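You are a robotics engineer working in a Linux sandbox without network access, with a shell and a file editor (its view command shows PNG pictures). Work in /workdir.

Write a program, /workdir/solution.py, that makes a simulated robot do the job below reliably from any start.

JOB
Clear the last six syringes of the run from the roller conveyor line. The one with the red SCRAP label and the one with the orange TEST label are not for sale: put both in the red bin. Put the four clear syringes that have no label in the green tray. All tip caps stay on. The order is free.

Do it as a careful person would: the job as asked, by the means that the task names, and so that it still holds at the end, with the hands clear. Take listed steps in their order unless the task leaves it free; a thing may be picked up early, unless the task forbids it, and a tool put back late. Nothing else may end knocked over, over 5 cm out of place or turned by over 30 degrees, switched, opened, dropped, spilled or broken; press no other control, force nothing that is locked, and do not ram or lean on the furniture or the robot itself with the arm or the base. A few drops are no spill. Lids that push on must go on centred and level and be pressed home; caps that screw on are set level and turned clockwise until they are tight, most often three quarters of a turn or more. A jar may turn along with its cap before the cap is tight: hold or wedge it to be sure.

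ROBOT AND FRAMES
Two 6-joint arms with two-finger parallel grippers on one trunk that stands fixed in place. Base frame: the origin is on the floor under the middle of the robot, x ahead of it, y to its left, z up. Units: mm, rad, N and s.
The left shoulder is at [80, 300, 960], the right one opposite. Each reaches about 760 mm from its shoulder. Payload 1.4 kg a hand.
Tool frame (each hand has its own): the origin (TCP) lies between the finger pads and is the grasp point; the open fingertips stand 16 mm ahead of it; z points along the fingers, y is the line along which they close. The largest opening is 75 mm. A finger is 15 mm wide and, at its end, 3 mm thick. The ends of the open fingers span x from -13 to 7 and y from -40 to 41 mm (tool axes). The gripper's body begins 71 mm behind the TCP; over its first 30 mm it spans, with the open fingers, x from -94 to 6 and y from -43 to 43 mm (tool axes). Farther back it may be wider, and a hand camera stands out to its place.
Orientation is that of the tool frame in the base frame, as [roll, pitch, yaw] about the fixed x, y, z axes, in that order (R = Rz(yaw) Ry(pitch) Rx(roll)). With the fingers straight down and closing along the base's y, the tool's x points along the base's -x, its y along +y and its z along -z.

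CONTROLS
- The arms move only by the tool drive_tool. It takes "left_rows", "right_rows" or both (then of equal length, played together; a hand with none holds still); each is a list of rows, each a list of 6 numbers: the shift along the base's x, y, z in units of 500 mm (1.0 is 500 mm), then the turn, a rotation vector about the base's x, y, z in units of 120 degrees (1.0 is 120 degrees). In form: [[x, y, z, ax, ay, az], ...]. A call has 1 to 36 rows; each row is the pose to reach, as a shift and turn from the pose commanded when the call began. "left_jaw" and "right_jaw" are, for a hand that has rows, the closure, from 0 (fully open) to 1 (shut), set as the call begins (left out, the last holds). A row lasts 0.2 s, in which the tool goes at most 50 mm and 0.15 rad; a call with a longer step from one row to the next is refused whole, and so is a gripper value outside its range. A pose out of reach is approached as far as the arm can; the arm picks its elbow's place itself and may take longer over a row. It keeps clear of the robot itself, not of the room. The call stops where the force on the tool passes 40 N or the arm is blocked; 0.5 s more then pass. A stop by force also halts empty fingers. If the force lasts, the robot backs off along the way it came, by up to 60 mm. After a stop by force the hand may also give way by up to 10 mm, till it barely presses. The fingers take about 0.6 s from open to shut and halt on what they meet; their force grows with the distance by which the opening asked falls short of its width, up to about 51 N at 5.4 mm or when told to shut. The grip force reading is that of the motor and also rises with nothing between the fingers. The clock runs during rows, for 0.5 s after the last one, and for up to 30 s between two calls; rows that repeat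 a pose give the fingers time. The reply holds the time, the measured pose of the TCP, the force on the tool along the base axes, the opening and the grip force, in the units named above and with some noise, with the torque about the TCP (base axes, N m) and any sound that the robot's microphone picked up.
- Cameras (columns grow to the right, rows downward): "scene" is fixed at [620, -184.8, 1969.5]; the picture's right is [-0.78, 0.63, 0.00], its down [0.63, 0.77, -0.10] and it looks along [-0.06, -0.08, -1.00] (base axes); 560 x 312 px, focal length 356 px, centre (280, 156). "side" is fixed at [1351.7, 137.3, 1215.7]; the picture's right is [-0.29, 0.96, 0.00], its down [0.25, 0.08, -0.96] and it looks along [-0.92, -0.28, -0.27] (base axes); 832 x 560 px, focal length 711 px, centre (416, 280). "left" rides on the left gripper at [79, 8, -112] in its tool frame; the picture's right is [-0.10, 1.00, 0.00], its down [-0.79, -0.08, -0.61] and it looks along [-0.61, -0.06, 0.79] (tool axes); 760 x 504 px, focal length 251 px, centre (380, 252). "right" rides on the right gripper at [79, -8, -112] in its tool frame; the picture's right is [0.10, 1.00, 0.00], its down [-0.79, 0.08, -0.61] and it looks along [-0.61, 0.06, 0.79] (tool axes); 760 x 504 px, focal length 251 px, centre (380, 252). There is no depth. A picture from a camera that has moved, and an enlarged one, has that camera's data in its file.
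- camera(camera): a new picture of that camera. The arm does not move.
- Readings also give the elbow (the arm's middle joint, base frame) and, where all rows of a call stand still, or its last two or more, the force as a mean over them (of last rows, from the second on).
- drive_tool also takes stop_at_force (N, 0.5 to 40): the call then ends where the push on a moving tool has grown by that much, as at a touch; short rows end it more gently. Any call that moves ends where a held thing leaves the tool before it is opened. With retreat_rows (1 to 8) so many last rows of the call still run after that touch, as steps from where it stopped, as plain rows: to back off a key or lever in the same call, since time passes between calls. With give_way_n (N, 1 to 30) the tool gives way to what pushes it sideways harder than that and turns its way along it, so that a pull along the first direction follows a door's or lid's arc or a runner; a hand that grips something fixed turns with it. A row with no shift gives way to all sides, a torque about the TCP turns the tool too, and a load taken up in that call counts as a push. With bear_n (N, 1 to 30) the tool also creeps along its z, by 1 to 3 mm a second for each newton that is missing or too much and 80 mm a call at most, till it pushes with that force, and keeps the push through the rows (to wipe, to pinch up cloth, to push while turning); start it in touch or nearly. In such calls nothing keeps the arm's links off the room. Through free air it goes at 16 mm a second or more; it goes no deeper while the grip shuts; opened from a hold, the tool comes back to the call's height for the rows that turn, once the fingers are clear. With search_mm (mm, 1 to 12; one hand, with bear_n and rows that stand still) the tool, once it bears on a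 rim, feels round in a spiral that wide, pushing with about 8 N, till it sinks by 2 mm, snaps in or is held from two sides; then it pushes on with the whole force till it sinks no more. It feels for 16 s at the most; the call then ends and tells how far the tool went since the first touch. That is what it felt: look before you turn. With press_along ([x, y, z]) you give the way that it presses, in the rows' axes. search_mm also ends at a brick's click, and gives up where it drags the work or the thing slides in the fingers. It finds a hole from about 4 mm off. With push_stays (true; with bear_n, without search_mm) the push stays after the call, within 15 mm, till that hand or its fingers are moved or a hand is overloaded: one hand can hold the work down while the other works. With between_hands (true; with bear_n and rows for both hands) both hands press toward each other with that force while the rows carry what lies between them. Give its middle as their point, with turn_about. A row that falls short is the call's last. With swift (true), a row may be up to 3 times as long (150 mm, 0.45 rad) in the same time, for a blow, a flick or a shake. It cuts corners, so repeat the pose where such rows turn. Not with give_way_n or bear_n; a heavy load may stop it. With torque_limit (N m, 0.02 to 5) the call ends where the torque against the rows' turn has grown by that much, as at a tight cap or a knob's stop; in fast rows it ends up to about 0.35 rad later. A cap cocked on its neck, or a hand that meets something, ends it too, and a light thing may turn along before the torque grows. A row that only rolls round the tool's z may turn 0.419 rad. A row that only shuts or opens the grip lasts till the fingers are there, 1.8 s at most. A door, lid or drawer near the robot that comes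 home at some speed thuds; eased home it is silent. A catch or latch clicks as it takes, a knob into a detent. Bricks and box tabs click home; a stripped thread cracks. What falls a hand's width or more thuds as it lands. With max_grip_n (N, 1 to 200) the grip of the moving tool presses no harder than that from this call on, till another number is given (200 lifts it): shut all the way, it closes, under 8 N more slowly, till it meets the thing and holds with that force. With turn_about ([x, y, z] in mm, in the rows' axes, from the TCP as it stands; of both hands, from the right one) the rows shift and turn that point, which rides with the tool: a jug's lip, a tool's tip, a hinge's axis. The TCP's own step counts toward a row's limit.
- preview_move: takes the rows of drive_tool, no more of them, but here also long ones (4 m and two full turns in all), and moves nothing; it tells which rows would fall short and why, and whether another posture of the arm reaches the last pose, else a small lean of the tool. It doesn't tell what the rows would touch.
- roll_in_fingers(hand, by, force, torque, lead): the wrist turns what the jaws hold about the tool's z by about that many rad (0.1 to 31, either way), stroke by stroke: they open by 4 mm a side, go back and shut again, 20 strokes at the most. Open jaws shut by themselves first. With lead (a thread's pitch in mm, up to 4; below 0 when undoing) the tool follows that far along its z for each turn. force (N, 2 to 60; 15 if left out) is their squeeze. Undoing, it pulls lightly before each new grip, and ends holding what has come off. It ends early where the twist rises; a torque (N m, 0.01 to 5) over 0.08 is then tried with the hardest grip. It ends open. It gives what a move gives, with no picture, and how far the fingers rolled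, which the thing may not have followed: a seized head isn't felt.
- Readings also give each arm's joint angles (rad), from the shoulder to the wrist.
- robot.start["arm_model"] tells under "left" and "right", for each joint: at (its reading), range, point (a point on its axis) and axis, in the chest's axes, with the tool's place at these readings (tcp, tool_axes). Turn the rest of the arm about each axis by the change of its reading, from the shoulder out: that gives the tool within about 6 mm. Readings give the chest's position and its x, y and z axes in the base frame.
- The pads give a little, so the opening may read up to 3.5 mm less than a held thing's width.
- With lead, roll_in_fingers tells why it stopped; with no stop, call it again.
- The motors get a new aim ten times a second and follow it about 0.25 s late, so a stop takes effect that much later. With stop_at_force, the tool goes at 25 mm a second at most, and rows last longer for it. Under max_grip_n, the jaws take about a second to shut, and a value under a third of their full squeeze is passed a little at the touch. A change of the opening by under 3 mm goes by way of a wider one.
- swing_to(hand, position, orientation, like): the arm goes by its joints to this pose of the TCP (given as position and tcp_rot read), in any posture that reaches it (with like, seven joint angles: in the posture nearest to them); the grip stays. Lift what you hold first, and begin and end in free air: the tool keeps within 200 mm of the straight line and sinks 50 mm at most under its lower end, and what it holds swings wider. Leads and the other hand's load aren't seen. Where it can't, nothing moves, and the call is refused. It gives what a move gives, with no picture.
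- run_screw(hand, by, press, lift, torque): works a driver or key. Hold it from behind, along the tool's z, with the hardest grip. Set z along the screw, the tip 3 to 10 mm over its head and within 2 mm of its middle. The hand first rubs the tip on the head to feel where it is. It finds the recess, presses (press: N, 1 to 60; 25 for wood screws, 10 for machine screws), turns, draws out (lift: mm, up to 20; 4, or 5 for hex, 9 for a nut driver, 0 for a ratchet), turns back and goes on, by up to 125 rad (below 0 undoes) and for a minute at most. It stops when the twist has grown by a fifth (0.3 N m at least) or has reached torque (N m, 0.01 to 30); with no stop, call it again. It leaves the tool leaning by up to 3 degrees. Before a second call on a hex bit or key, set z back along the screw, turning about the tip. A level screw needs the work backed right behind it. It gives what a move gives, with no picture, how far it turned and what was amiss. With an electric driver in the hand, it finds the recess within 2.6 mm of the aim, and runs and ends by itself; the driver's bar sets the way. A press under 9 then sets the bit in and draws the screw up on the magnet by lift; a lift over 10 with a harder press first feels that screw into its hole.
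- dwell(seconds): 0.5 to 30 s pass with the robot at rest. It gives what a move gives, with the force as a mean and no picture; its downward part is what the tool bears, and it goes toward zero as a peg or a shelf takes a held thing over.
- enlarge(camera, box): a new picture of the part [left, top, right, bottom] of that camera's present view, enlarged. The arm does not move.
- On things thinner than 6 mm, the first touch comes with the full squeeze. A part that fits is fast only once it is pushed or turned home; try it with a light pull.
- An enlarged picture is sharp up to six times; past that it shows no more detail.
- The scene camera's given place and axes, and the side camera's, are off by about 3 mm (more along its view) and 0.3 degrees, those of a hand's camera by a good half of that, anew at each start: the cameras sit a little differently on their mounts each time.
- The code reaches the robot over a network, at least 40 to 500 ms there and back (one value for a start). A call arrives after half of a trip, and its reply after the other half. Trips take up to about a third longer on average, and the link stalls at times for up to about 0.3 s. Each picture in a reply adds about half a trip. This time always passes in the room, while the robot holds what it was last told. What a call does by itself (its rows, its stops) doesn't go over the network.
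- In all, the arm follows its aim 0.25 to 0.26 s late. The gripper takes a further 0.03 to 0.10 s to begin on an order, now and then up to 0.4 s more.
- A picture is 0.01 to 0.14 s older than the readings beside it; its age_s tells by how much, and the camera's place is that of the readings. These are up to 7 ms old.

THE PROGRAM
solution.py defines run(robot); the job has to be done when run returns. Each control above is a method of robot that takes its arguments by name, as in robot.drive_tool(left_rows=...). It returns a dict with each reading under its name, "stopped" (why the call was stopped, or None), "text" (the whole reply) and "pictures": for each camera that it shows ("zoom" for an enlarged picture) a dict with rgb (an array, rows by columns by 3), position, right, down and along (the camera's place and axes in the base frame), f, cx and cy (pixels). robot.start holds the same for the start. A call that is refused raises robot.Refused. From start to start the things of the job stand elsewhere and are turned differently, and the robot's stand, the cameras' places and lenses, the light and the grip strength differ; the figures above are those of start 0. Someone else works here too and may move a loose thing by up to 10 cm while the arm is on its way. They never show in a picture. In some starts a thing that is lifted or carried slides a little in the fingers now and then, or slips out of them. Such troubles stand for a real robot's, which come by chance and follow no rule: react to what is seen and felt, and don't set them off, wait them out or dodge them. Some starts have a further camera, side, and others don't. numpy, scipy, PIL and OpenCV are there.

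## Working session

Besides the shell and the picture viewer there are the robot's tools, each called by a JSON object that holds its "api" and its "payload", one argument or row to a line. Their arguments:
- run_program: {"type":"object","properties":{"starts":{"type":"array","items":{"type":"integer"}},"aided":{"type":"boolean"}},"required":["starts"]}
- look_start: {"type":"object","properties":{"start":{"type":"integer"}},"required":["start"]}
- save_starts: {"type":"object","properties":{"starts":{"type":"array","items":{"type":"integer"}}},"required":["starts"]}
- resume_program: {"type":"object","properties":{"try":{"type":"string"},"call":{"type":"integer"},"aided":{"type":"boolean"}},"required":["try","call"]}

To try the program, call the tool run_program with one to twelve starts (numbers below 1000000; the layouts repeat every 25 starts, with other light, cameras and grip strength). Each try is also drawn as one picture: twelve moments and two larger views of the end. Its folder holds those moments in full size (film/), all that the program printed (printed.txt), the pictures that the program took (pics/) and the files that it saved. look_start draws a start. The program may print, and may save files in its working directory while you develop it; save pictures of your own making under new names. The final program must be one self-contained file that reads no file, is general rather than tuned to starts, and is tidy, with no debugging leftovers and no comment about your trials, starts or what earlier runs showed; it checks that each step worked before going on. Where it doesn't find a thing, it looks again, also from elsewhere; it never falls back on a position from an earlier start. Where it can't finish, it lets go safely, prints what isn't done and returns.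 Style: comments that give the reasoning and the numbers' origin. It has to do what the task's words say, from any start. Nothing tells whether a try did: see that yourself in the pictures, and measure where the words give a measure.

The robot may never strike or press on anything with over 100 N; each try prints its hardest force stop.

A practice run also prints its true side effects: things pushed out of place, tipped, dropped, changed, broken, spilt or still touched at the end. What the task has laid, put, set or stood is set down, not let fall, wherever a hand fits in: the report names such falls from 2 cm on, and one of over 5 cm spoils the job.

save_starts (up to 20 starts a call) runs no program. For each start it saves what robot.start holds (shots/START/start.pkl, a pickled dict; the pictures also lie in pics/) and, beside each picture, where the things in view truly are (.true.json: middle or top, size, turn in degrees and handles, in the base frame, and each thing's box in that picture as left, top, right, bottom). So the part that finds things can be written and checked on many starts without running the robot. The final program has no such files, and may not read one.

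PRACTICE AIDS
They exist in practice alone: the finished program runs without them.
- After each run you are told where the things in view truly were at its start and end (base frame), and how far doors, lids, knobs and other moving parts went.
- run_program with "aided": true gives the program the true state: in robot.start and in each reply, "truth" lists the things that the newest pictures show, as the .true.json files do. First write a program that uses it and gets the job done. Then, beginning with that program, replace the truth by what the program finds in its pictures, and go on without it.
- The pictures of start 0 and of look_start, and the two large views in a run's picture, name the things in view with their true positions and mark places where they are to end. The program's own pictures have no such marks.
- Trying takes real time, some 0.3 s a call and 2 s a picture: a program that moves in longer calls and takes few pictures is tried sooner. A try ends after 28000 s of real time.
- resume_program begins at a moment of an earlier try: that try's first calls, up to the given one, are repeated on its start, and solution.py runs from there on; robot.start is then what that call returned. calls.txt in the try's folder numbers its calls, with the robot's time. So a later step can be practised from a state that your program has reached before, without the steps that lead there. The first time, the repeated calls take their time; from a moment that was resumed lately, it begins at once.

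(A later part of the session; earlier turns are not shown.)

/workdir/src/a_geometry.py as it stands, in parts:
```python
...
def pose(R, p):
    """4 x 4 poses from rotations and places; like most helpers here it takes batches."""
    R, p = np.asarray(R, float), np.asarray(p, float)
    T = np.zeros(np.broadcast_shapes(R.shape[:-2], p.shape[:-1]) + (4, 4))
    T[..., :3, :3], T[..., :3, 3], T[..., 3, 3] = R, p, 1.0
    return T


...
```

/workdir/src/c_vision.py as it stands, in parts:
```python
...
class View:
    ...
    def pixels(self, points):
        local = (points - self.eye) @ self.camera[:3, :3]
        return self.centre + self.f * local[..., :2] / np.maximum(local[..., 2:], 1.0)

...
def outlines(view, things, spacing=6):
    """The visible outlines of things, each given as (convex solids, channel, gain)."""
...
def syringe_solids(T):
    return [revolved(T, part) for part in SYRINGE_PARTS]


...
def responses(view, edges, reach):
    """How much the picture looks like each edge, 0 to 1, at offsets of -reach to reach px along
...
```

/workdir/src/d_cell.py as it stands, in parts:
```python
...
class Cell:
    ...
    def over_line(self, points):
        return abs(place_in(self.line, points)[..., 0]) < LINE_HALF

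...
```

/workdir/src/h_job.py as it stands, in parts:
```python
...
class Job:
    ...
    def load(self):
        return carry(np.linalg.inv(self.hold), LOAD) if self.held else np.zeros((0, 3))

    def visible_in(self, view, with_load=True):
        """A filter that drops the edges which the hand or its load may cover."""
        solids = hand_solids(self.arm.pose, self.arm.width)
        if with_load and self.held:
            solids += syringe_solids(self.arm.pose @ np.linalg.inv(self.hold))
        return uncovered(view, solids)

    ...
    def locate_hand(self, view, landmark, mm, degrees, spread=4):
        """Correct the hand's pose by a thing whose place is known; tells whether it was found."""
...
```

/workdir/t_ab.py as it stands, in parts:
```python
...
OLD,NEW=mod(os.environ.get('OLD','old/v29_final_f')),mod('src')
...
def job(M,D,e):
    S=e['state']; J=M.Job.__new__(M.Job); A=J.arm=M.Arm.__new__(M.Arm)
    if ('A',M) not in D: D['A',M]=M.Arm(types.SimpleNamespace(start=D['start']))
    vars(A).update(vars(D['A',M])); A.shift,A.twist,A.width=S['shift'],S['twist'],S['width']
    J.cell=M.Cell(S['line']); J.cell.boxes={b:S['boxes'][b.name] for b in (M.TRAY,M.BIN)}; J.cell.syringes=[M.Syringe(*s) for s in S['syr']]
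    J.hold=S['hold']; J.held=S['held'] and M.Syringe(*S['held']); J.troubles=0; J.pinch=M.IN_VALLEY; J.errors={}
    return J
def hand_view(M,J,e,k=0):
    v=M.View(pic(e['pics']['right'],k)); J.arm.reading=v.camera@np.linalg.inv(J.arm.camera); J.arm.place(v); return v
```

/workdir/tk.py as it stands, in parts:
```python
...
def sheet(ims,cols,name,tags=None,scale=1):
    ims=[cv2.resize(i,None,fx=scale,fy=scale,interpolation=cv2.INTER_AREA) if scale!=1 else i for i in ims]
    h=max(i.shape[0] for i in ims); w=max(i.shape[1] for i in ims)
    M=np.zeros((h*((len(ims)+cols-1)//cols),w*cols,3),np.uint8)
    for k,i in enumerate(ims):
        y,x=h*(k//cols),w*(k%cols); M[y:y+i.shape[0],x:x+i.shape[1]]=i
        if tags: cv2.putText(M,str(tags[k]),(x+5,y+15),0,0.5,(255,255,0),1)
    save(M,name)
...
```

```bash
cd /workdir && grep -v -E ' fit -|spot| down |fit_from' runs/052_start805185/notes.txt | awk '$1>130 && $1<200' | cut -c1-130; cat > t_load805.py <<'EOF'
from t_ab import *
D=pickle.load(open('runs/052_start805185/log.pkl','rb')); t=0; ims=[]
for e in D['log']:
    t=e.get('time',t)
    if 'state' in e and e['state']['held'] and (140<t<150 or 183<t<192 or 250<t<254):
        for M in (OLD,NEW):
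            J=job(M,D,e); v=hand_view(M,J,e); J.locate_hand(v,M.LINE if J.cell.over_line(J.arm.pose[:3,3]) else J.held.box,7,3)
            T=J.arm.pose@np.linalg.inv(J.hold); E=J.visible_in(v,False)(M.outlines(v,[(M.syringe_solids(T),M.ANY,3.5)],3)); R=M.responses(v,E,2)[:,1:4].max(1)
            print(t,M is NEW,np.mean(R>.25).round(2),R.mean().round(2))
        im=cv2.resize(v.rgb,None,fx=2,fy=2)
        for p,r in zip(v.pixels(E.points)*2+.5,R): cv2.circle(im,tuple(np.int32(p.round())),1,(0,255,0) if r>.25 else (255,0,255),-1)
        ims.append(im[80:560,540:980])
sheet(ims[:6],3,'a')
EOF
python t_load805.py
```

```text
133.2 pressed [-0.5  0.5  0.8]
135.9 shut 16.8 [ 0.9 -0.6  1.2]
137.7 load 0.91 0.91 [-1.  -0.  -0.1] [ 0.  -0.6 -0.1]
137.7 release 16 [ 638.9 -347.7   13.3] [-81. -24. -25.] 55.0
145.2  fit 35 sight* 0.98 0.90 [-0.8  2.8  1.7] [-0.3  0.3 -0.1]
145.2 load 0.63 0.63 [-0.5 -0.1 -0.5] [-0.   0.7  0. ]
145.2 release 16 [ 638.9 -347.7   13. ] [-81. -23. -25.] 54.0
151.4  fit 142 sight* 0.99 0.92 [ 0.2 -0.6 -0. ] [ 0.4  0.  -0.1]
151.4 load 0.95 0.95 [-0.9 -0.2 -0.8] [-0.   1.7 -0.2]
151.4 release 16 [ 638.9 -347.7   12.8] [-81. -21. -25.] 54.0
158.1 opened 21.0
165.5 survey 6 [(622.0, -348.0, 92), (625.0, -173.0, 0)]
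165.5 chose -30 -7 yaw 0 roll 0 cost 2
165.5 --- [ 330. -551.  890.] False 18.0
165.5 chose -30 -7 yaw 0 roll 0 cost 2
175.9  fit 144 sight* 0.84 0.57 [-1.8  2.8 -1.1] [-0.4 -0.  -0.3]
175.9  fit 145 search_syringe* 0.88 0.57 [-0.  -9.7  0. ] [0. 0. 0.]
175.9  fit 146 search_syringe* 0.50 0.37 [-0.2 -8.9 -1.3] [-3.9 -0.   5.1]
175.9 grasp [-42.  -7.  -0.] -34.0 81.0
178.8  fit 147 sight* 0.83 0.51 [-0.5 -0.5 -0.1] [ 0.   0.  -0.1]
178.8  fit 148 sight_syringe* 0.99 0.98 [ 0.  -1.4  0. ] [0. 0. 0.]
183.4 pressed [-1.  -0.2  0.5]
186.0 shut 17.0 [-0.1 -1.5 -0. ]
187.7 load 0.71 0.71 [-1.3 -0.3  1.2] [ 0.  -0.5 -0.3]
187.7 release 28 [ 604.9 -348.8   17.5] [-79.  -9. -25.] 71.0
198.9  fit 255 sight* 1.00 0.99 [-0.7 -2.9  2.4] [-0.1  0.2  0.1]
198.9 load 0.95 0.95 [-0.4  0.2 -0.4] [-0.   1.6  0.4]
198.9 release 26 [ 604.9 -348.8   16.3] [-79.  -7. -19.] 42.0
145.2 False 0.68 0.58
145.2 True 0.68 0.58
187.7 False 0.89 0.7
187.7 True 0.89 0.69
252.9 False 0.95 0.55
252.9 True 0.95 0.55
```

View /workdir/view/a.png

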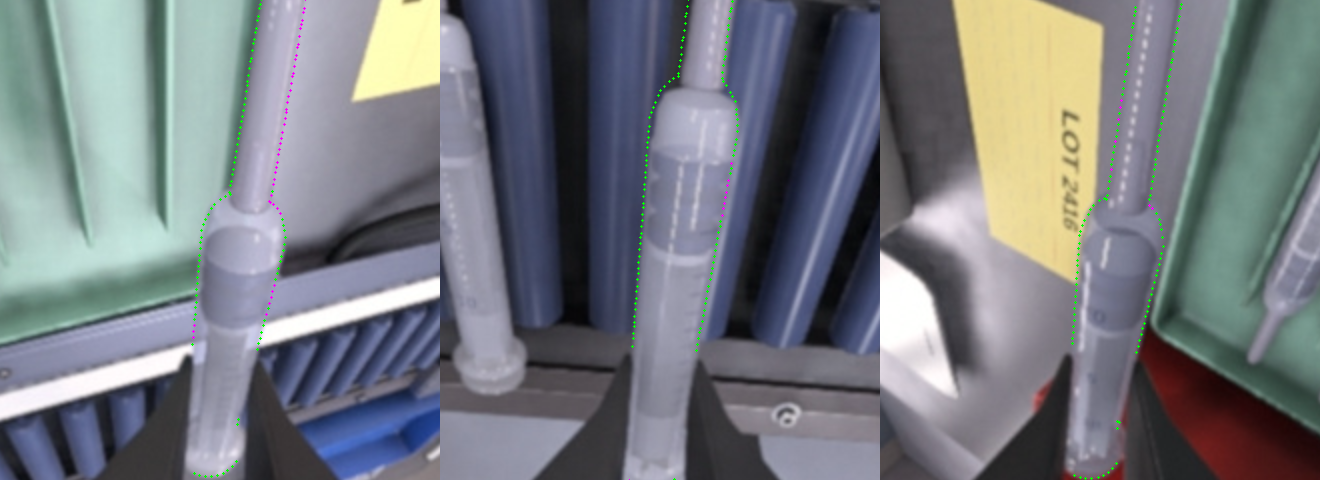

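```bash
cd /workdir && ls src old | head -80; cat mk.sh; wc -l src/*.py; diff -r src old/v30 && echo same_as_v30
```

```text
old:
c_wsurvey.py
d_motion.py
e_plan.py
f_job.py
final_a.py
final_b.py
final_c.py
final_d.py
final_d_copy.py
final_e.py
final_f.py
src1
v12
v17
v17b
v18
v19
v21
v22
v23
v24
v25_before_wedge
v26
v27
v28
v29_final_f
v30

src:
a_geometry.py
b_arm.py
c_vision.py
d_cell.py
e_survey.py
f_motion.py
g_plan.py
h_job.py
#!/bin/bash
# no arguments: the final file; with arguments: a development build
if [ $# = 0 ]; then cat src/*.py | grep -v '# DEV$' > solution.py; else cat src/*.py $@ > solution.py; fi
python -c "import ast;ast.parse(open('solution.py').read())"
  123 src/a_geometry.py
  148 src/b_arm.py
  317 src/c_vision.py
  188 src/d_cell.py
  209 src/e_survey.py
  172 src/f_motion.py
  157 src/g_plan.py
  485 src/h_job.py
 1799 total
same_as_v30
```

```bash
cd /workdir && ./mk.sh && md5sum solution.py && awk 'length>120' solution.py | wc -l && wc -l solution.py && sed -n 1,420p solution.py
```

```text
c905380f782ce4591066bf67b17001e1  solution.py
0
1786 solution.py
"""Clear the roller conveyor: labelled syringes into the red bin, plain ones into the green tray.

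The right arm does all the work, one syringe at a time:
1. With the arm folded away, the scene camera finds the conveyor, both boxes and all six syringes.
   This comes before every syringe and after the last, so it also checks the step before and shows
   whatever has been moved or dropped since.
2. Grasp and release are chosen together, from the arm's reach and the hand's clearance.
3. The arm's readings are off by more than the fingers have room. So at the rollers, and again at
   the box, the hand's real pose is found by fitting their outlines to the hand camera's picture.
4. The syringe is measured in the fingers, lowered as far as the hand fits into the box, and let go.
After anything unexpected the hand backs off and the cell is looked at anew.

Units are mm, rad and N, in the robot's base frame unless another is named.
"""
import itertools
from contextlib import suppress
from dataclasses import dataclass

import cv2
import numpy as np
from scipy.linalg import eigh
from scipy.spatial.transform import Rotation

DEG = np.pi / 180
UP = np.array([0.0, 0.0, 1.0])

# Sizes of the cell's fixed parts and of the goods (mm), measured in enlarged pictures.
TABLE_Z = 860.0
ROLLER_Z, ROLLER_R, ROLLER_HALF, PITCH = 879.0, 10.5, 47.5, 31.75
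VALLEY_Z = 890.3        # axis of a barrel that rests on two rollers
BARREL_R, FLANGE_R, HALF_LENGTH = 9.0, 13.5, 75.0
LABEL = (-38.0, 14.0)   # the coloured stretch of a label, from the syringe's middle
BALANCE = -12.0         # its centre of mass, about the middle of barrel and flange
LYING = 11.0            # a syringe on a flat floor: its middle above that floor
WALL = 2.5              # walls and floors of tray and bin
TRAY_SIZE, BIN_SIZE = (176.0, 142.0, 20.0), (185.0, 125.0, 75.0)
LANE, RIB_HALF, RIB_TOP = 34.0, 50.0, 16.0              # three ribs part the tray into four lanes
GAP_HALF, RAIL_TOP = 55.0, 885.0                        # the rails on both sides of the rollers
RAIL_HALF, LINE_HALF, LINE_TOP = 78.0, 118.0, 890.0     # the covers outside these

PLAIN, LABELLED = 4, 2  # how many syringes of each kind the job names
COUNT = PLAIN + LABELLED
FARTHEST = 800.0        # mm from the arm's foot to a syringe's middle: its reach, with a margin
GRIP_FORCE = 30.0       # N: firm on a light syringe, yet well short of the full squeeze of 51 N
ROOM = 20.0             # mm beside a barrel's axis that a finger takes up when it has room to spare
SLACK = 20.0            # mm of reach to keep in hand, for the arm's sag and for corrections
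TRAVEL_GAP = 20.0       # mm between the travelling hand and anything else: twice the arm's sag


# ---------------------------------------------------------------- poses

def pose(R, p):
    """4 x 4 poses from rotations and places; like most helpers here it takes batches."""
    R, p = np.asarray(R, float), np.asarray(p, float)
    T = np.zeros(np.broadcast_shapes(R.shape[:-2], p.shape[:-1]) + (4, 4))
    T[..., :3, :3], T[..., :3, 3], T[..., 3, 3] = R, p, 1.0
    return T


def turn(vector):
    """Rotation matrices from rotation vectors."""
    vector = np.asarray(vector, float)
    return Rotation.from_rotvec(vector.reshape(-1, 3)).as_matrix().reshape(vector.shape + (3,))


def about(axis, angle):
    return turn(np.multiply.outer(angle, np.eye(3)[axis]))


def turn_of(R):
    return Rotation.from_matrix(R).as_rotvec()


def level(x, y, z, heading):
    return pose(about(2, heading), np.stack(np.broadcast_arrays(x, y, z), -1))


def heading_of(T):
    return np.arctan2(T[..., 1, 0], T[..., 0, 0])


def shifted(T, shift):
    return pose(T[..., :3, :3], T[..., :3, 3] + shift)


def carry(T, points):
    """Points given in the frame T, in T's parent frame."""
    return points @ np.swapaxes(T[..., :3, :3], -1, -2) + T[..., None, :3, 3]


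def place_in(T, point):
    """A point of the parent frame, in the frame T."""
    return (point - T[:3, 3]) @ T[:3, :3]


def unit(v):
    return v / np.linalg.norm(v, axis=-1, keepdims=True)


def wrap(angle):
    return (angle + np.pi) % (2 * np.pi) - np.pi


def ramp(value, zero, one):
    return np.clip((value - zero) / (one - zero), 0, 1)


def grid(*axes):
    """Every combination of the given values, one flat array per axis."""
    return [a.ravel() for a in np.meshgrid(*axes, indexing="ij")]


def polyline(corners, spacing):
    corners = np.asarray(corners, float)
    parts = [np.linspace(a, b, int(np.ceil(np.linalg.norm(b - a) / spacing)) or 1, endpoint=False)
             for a, b in zip(corners, corners[1:])]
    return np.concatenate(parts + [corners[-1:]])


def tool_turn(heading, pitch, roll):
    """Fingers down with the tool's x (the camera's side) at this heading; then rolled about that
    level line and pitched about the closing line. A negative pitch lowers the camera."""
    return about(2, heading) @ about(0, np.pi + np.asarray(roll)) @ about(1, pitch)


# ---------------------------------------------------------------- reach and clearance

class Reach:
    """Closed-form kinematics of the right arm, from the robot's own arm model.

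    The first joint swings an upright plane, the next three pitch within it, and the last two
    axes cross in the wrist point, which is fixed in the tool frame."""

    def __init__(self, start):
        model = start["arm_model"]["right"]
        real = [i for i, axis in enumerate(model["axis"]) if np.any(axis)]
        at, self.limits, point, axis = (np.array(model[key], float)[real]
                                        for key in ("at", "range", "point", "axis"))
        chest = pose(np.array(start["chest axes"]).T, start["chest position"])
        point, axis = carry(chest, point), unit(axis) @ chest[:3, :3].T
        tool = chest @ pose(np.array(model["tool_axes"]).T, model["tcp"])
        wrist = point[5] + axis[5] * ((point[4] - point[5]) @ axis[5])
        self.wrist = place_in(tool, wrist)
        self.foot = point[0]
        outward = np.cross(axis[1], UP)
        chain = np.array([point[1], point[2], point[3], wrist]) - self.foot
        chain = chain @ outward + 1j * chain[:, 2]      # the arm's plane as complex numbers
        self.shoulder, self.links = chain[0], np.abs(np.diff(chain))
        self.point, self.axis, self.at, self.home = point, axis, at, tool
        self.zero = np.zeros(6)
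        self.zero = at - self.joints(tool)[0]

    def moves(self, q):
        """How each link has moved from the start at these joint angles."""
        turns = turn(self.axis * (q - self.at)[:, None])
        steps = pose(turns, self.point - np.einsum("nij,nj->ni", turns, self.point))
        return list(itertools.accumulate(steps, np.matmul))

    def tool(self, q):
        return self.moves(q)[-1] @ self.home

    def solids(self, T):
        """The arm with its tool at T, as convex solids: each link, and last the hand. A radius of
        55 mm covers the links as pictures show them."""
        places = [carry(move, point[None]) for move, point in zip(self.moves(self.joints(T)[0]), self.point)]
        places.append(carry(T, np.array([[-40.0, 0.0, -90.0]])))
        ball = 55 * unit(np.transpose(grid(*[[-1, -0.4, 0.4, 1]] * 3)))
        return [np.concatenate([a + ball, b + ball]) for a, b in zip(places, places[1:])] + [carry(T, hand_points(75))]

    def joints(self, T):
        """Joint angles (elbow up) for tool poses, and the stretch left in the arm (mm)."""
        x, z = T[..., :3, 0], T[..., :3, 2]
        wrist = T[..., :3, :3] @ self.wrist + T[..., :3, 3] - self.foot
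        outward = unit(wrist * [1, 1, 0])
        across = np.cross(UP, outward)
        last = unit(np.sum(z * outward, -1)[..., None] * outward + z[..., 2:] * UP)
        hand = np.sum(last * outward, -1) + 1j * last[..., 2]
        upper, lower, short = self.links
        span = np.sum(wrist * outward, -1) + 1j * wrist[..., 2] - short * hand - self.shoulder
        bend = np.arccos(np.clip((abs(span) ** 2 - upper ** 2 - lower ** 2) / (2 * upper * lower), -1, 1))
        rise = np.angle(span) + np.arctan2(lower * np.sin(bend), upper + lower * np.cos(bend))
        fifth = np.cross(across, last)
        q = np.stack([np.arctan2(outward[..., 1], outward[..., 0]), -rise, bend,
                      rise - bend - np.angle(hand), -np.arcsin(np.clip(np.sum(z * across, -1), -1, 1)),
                      np.arctan2(np.sum(np.cross(fifth, x) * z, -1), np.sum(fifth * x, -1))], -1)
        middle = self.limits.mean(1)
        return wrap(q + self.zero - middle) + middle, upper + lower - abs(span)

    def slack(self, T, joints=slice(None)):
        """How far poses are from the edge of the workspace, in mm. A joint's spare angle counts
        by a lever of 150 mm, about the distance from the wrist to the fingertips."""
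        q, stretch = self.joints(T)
        spare = np.minimum(q - self.limits[:, 0], self.limits[:, 1] - q)[..., joints].min(-1)
        return np.minimum(stretch, 150 * spare)

    def bearing(self, p):
        """Heading from places back to the arm's foot: there the last joint is in mid-range."""
        return np.arctan2(self.foot[1] - p[..., 1], self.foot[0] - p[..., 0])

    def leaned(self, T, slack):
        """The poses, each leaned outward about its TCP just enough to have that much slack."""
        axis = np.cross(UP, unit((self.foot - T[:, :3, 3]) * [1, 1, 0]))
        leans = np.arange(0, 60, 0.25) * DEG
        tries = pose(turn(axis[:, None] * leans[:, None]) @ T[:, None, :3, :3], T[:, None, :3, 3])
        # A lean that gains less than 0.3 mm a degree is not worth making.
        worth = np.minimum(self.slack(tries, [3]), slack) - 0.3 * leans / DEG
        return tries[np.arange(len(T)), worth.argmax(1)]


# A finger's outline in the tool frame, measured in pictures: for some heights z, its edge on
# the camera's side, its sloping back edge, and its thickness.
FINGER_Z = np.array([-55.0, -44.0, -31.0, -12.0, 16.0])
FINGER_FRONT = np.array([12.0, 11.0, 10.0, 8.4, 6.0])
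FINGER_BACK = np.array([-92.0, -67.0, -47.0, -29.0, -6.0])
FINGER_THICK = np.array([19.0, 15.5, 11.0, 5.5, 2.5])
TIP = np.array([0.0, 0.0, 16.0])


def hand_points(opening):
    """Points on the fingers, the gripper's body, the camera and its rod, in the tool frame. The
    sizes are the robot's given ones, with the wrist and the camera's housing from pictures."""
    points = []
    for z in (16, 13, 10, 6, 2, -3, -9, -16, -24, -33, -44, -55):
        front, back, thick = (np.interp(z, FINGER_Z, v) for v in (FINGER_FRONT, FINGER_BACK, FINGER_THICK))
        for side in (-1, 1):
            y = side * (opening / 2 + thick)
            points.append(polyline([[back, y, z], [front, y, z]], 6 if z > 0 else 16))
    for back, front, y, z in ((-94, 8, 45, -66), (-94, 8, 45, -84), (-94, 8, 45, -101),
                              (-77, -11, 35, -125), (-77, -11, 35, -165)):
        points.append(polyline([[front, -y, z], [front, y, z], [back, y, z], [back, -y, z], [front, -y, z]], 18))
    points.append(polyline([[-14, -5, -109], [72, -8, -109]], 11))
    points.append(np.array([(x, y, z) for y in (-19, -8, 3)
                            for x, z in ((71, -120), (89, -106), (102, -123), (84, -137))]))
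    return np.concatenate(points)


def block(T, x, y, half_x, half_y, top):
    """An upright obstacle, placed in the frame T: middle, heading, half sizes and top height."""
    return [*carry(T, np.array([[x, y, 0.0]]))[0, :2], heading_of(T), half_x, half_y, top]


def box_block(T, size):
    return block(T, 0, 0, size[0] / 2, size[1] / 2, TABLE_Z + size[2])


def box_blocks(T, size):
    x, y, top = size[0] / 2, size[1] / 2, TABLE_Z + size[2]
    return ([block(T, 0, 0, x, y, TABLE_Z + WALL)]
            + [block(T, s * (x - WALL / 2), 0, WALL / 2, y, top) for s in (-1, 1)]
            + [block(T, 0, s * (y - WALL / 2), x, WALL / 2, top) for s in (-1, 1)])


def ground_under(points, margin, blocks):
    """For each point, the highest top of the table and of the blocks within `margin` of it."""
    points = points.astype(np.float32)
    ground = np.full(points.shape[:-1], TABLE_Z, np.float32)
    flat = points[..., :2].reshape(-1, 2)
    low, high = flat.min(0, initial=1e6), flat.max(0, initial=-1e6)
    for x, y, heading, half_x, half_y, top in np.float32(blocks):
        if np.any(np.maximum(low - (x, y), (x, y) - high) > half_x + half_y + 2 * np.max(margin)):
            continue
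        dx, dy, c, s = points[..., 0] - x, points[..., 1] - y, np.cos(heading), np.sin(heading)
        over = (abs(c * dx + s * dy) < half_x + margin) & (abs(c * dy - s * dx) < half_y + margin)
        ground[over] = np.maximum(ground[over], top)
    return ground


def lift_needed(points, margin, blocks):
    """How far each set of points must rise to stay `margin` clear of all blocks and the table.
    Blocks reach down to the floor, so a pose that is clear can also be left straight upward."""
    return (ground_under(points, margin, blocks) + margin - points[..., 2]).max(-1)


# ---------------------------------------------------------------- pictures

LIGHT, BLUE, GREEN, RED = range(4)      # the channels of View.features
ANY = 4                                 # stands for a change of either sign in any of them


class View:
    """A picture with its camera."""

    def __init__(self, picture):
        axes = np.column_stack([picture[key] for key in ("right", "down", "along")])
        self.camera = pose(Rotation.from_matrix(axes).as_matrix(), picture["position"])
        self.f = picture["f"]
        self.centre = np.array([picture["cx"], picture["cy"]]) - 0.5    # arrays index pixel middles
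        self.rgb = picture["rgb"]
        self.size = np.array(self.rgb.shape[1::-1])
        self.hidden = np.zeros(self.rgb.shape[:2], bool)    # where the ground is known to be covered
        # Logarithms turn contrasts into differences that do not depend on the exposure; the
        # offset keeps the grain of black parts small. Barrels and both labels are light in the
        # red channel, where the rollers are dark.
        r, g, b = cv2.split(np.log(cv2.GaussianBlur(np.float32(self.rgb), (0, 0), 0.7) + 25))
        # Most of the room is grey, so its median tells the cast of light and camera. Bleached
        # glare has lost that cast; were it not evened out, glare would be as green as the tray.
        cast = np.median((b - r)[::4, ::4])
        green = np.minimum(g - r - max(cast, 0), g - b + min(cast, 0))
        self.features = cv2.merge([r, b, green, r - np.maximum(g, b)])

    @property
    def eye(self):
        return self.camera[:3, 3]

    def depth(self, points):
        return (points - self.eye) @ self.camera[:3, 2]

    def pixels(self, points):
        local = (points - self.eye) @ self.camera[:3, :3]
        return self.centre + self.f * local[..., :2] / np.maximum(local[..., 2:], 1.0)

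    def shows(self, points, border=0):
        px = self.pixels(points)
        return (self.depth(points) > 15) & np.all((px >= border) & (px <= self.size - 1 - border), -1)


def sample(image, px):
    px = np.float32(px)
    return cv2.remap(image, px[..., 0], px[..., 1], cv2.INTER_LINEAR, borderMode=cv2.BORDER_REPLICATE)


@dataclass
class Edges:
    """Points at which a model expects an edge, with the edge's normal in the picture. A step has
    `gain` x `channel` higher on the inner side; a ridge is a thin light line of that half width.
    Gains are about one over the edge's usual contrast, so that all kinds of edge count alike."""
    points: np.ndarray
    normals: np.ndarray
    channel: np.ndarray
    gain: np.ndarray
    ridge: np.ndarray

    @staticmethod
    def along(view, corners, spacing, channel, gain, ridge=0.0):
        """Edges along a line that runs clockwise round its thing in the picture, `spacing` px apart."""
        fine = polyline(corners, 0.5)
        steps = np.diff(view.pixels(fine), axis=0)
        length = np.linalg.norm(steps, axis=1) * view.shows(fine[1:], 3)
        marks = np.flatnonzero(np.diff(np.cumsum(length) // spacing, prepend=0))
        normals = steps[marks] @ [[0, -1], [1, 0]] / length[marks, None]
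        same = np.ones(len(marks))
        return Edges(fine[marks], normals, np.full(len(marks), channel), gain * same,
                     ridge * view.f / view.depth(fine[marks]))

    @staticmethod
    def joined(parts):
        return Edges(*(np.concatenate(v) for v in zip(*(vars(part).values() for part in parts))))

    def only(self, chosen):
        return Edges(*(v[chosen] for v in vars(self).values()))


def silhouette(view, points):
    """The closed, clockwise line of those points of a convex solid that bound it in the picture."""
    points = points[view.depth(points) > 15]
    if len(points) < 3:
        return points[:0]
    order = cv2.convexHull(np.float32(view.pixels(points)), returnPoints=False).ravel()
    return points[np.append(order, order[0])]


def painted(view, things):
    """A picture of which thing (1, 2, ...; each a list of convex solids) covers each pixel."""
    image = np.zeros(view.size[::-1], np.uint8)
    for number, solids in enumerate(things, 1):
        for solid in solids:
            line = silhouette(view, solid)
            if len(line):
                cv2.fillConvexPoly(image, np.int32(np.round(view.pixels(line) * 4)), number, shift=2)
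    return image


def look_up(image, px):
    px = np.clip(np.round(px).astype(int), 0, np.array(image.shape[1::-1]) - 1)
    return image[px[..., 1], px[..., 0]]


def covered(view, solids):
    """The pixels that these solids may cover, with a border of 3 px."""
    return cv2.dilate(painted(view, [solids]), np.ones((7, 7))) > 0


def uncovered(view, solids):
    """A filter that drops the edges which these solids may cover."""
    hidden = covered(view, solids)
    return lambda edges: edges and edges.only(~look_up(hidden, view.pixels(edges.points)))


def outlines(view, things, spacing=6):
    """The visible outlines of things, each given as (convex solids, channel, gain)."""
    things = sorted(things, key=lambda thing: -np.linalg.norm(thing[0][0].mean(0) - view.eye))
    owner = painted(view, [thing[0] for thing in things])
    parts = []
    for number, (solids, channel, gain) in enumerate(things, 1):
        for solid in solids:
            line = silhouette(view, solid)
            if len(line):
                edges = Edges.along(view, line, spacing, channel, gain)
                px, out = view.pixels(edges.points), 2.5 * edges.normals
                parts.append(edges.only((look_up(owner, px - out) == number) & (look_up(owner, px + out) < number)))
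    return Edges.joined(parts) if parts else None


def revolved(T, profile):
    """A convex solid of revolution about T's x axis, from (x, radius) pairs."""
    angles = np.arange(24) * 15 * DEG
    return carry(T, np.array([(x, r * np.cos(a), r * np.sin(a)) for x, r in profile for a in angles]))


# Profiles from enlarged pictures, with x toward the cap: the barrel with its shoulder, the tip cap,
# and the flange with the plunger's disc.
SYRINGE_PARTS = (((-66, BARREL_R), (30, BARREL_R), (34.5, 7.5), (37.5, 4.5)),
                 ((37.5, 4.2), (72, 3.1), (HALF_LENGTH, 1.8)),
                 ((-HALF_LENGTH, 12), (-68, FLANGE_R), (-65.5, FLANGE_R)))


def syringe_solids(T):
    return [revolved(T, part) for part in SYRINGE_PARTS]
```

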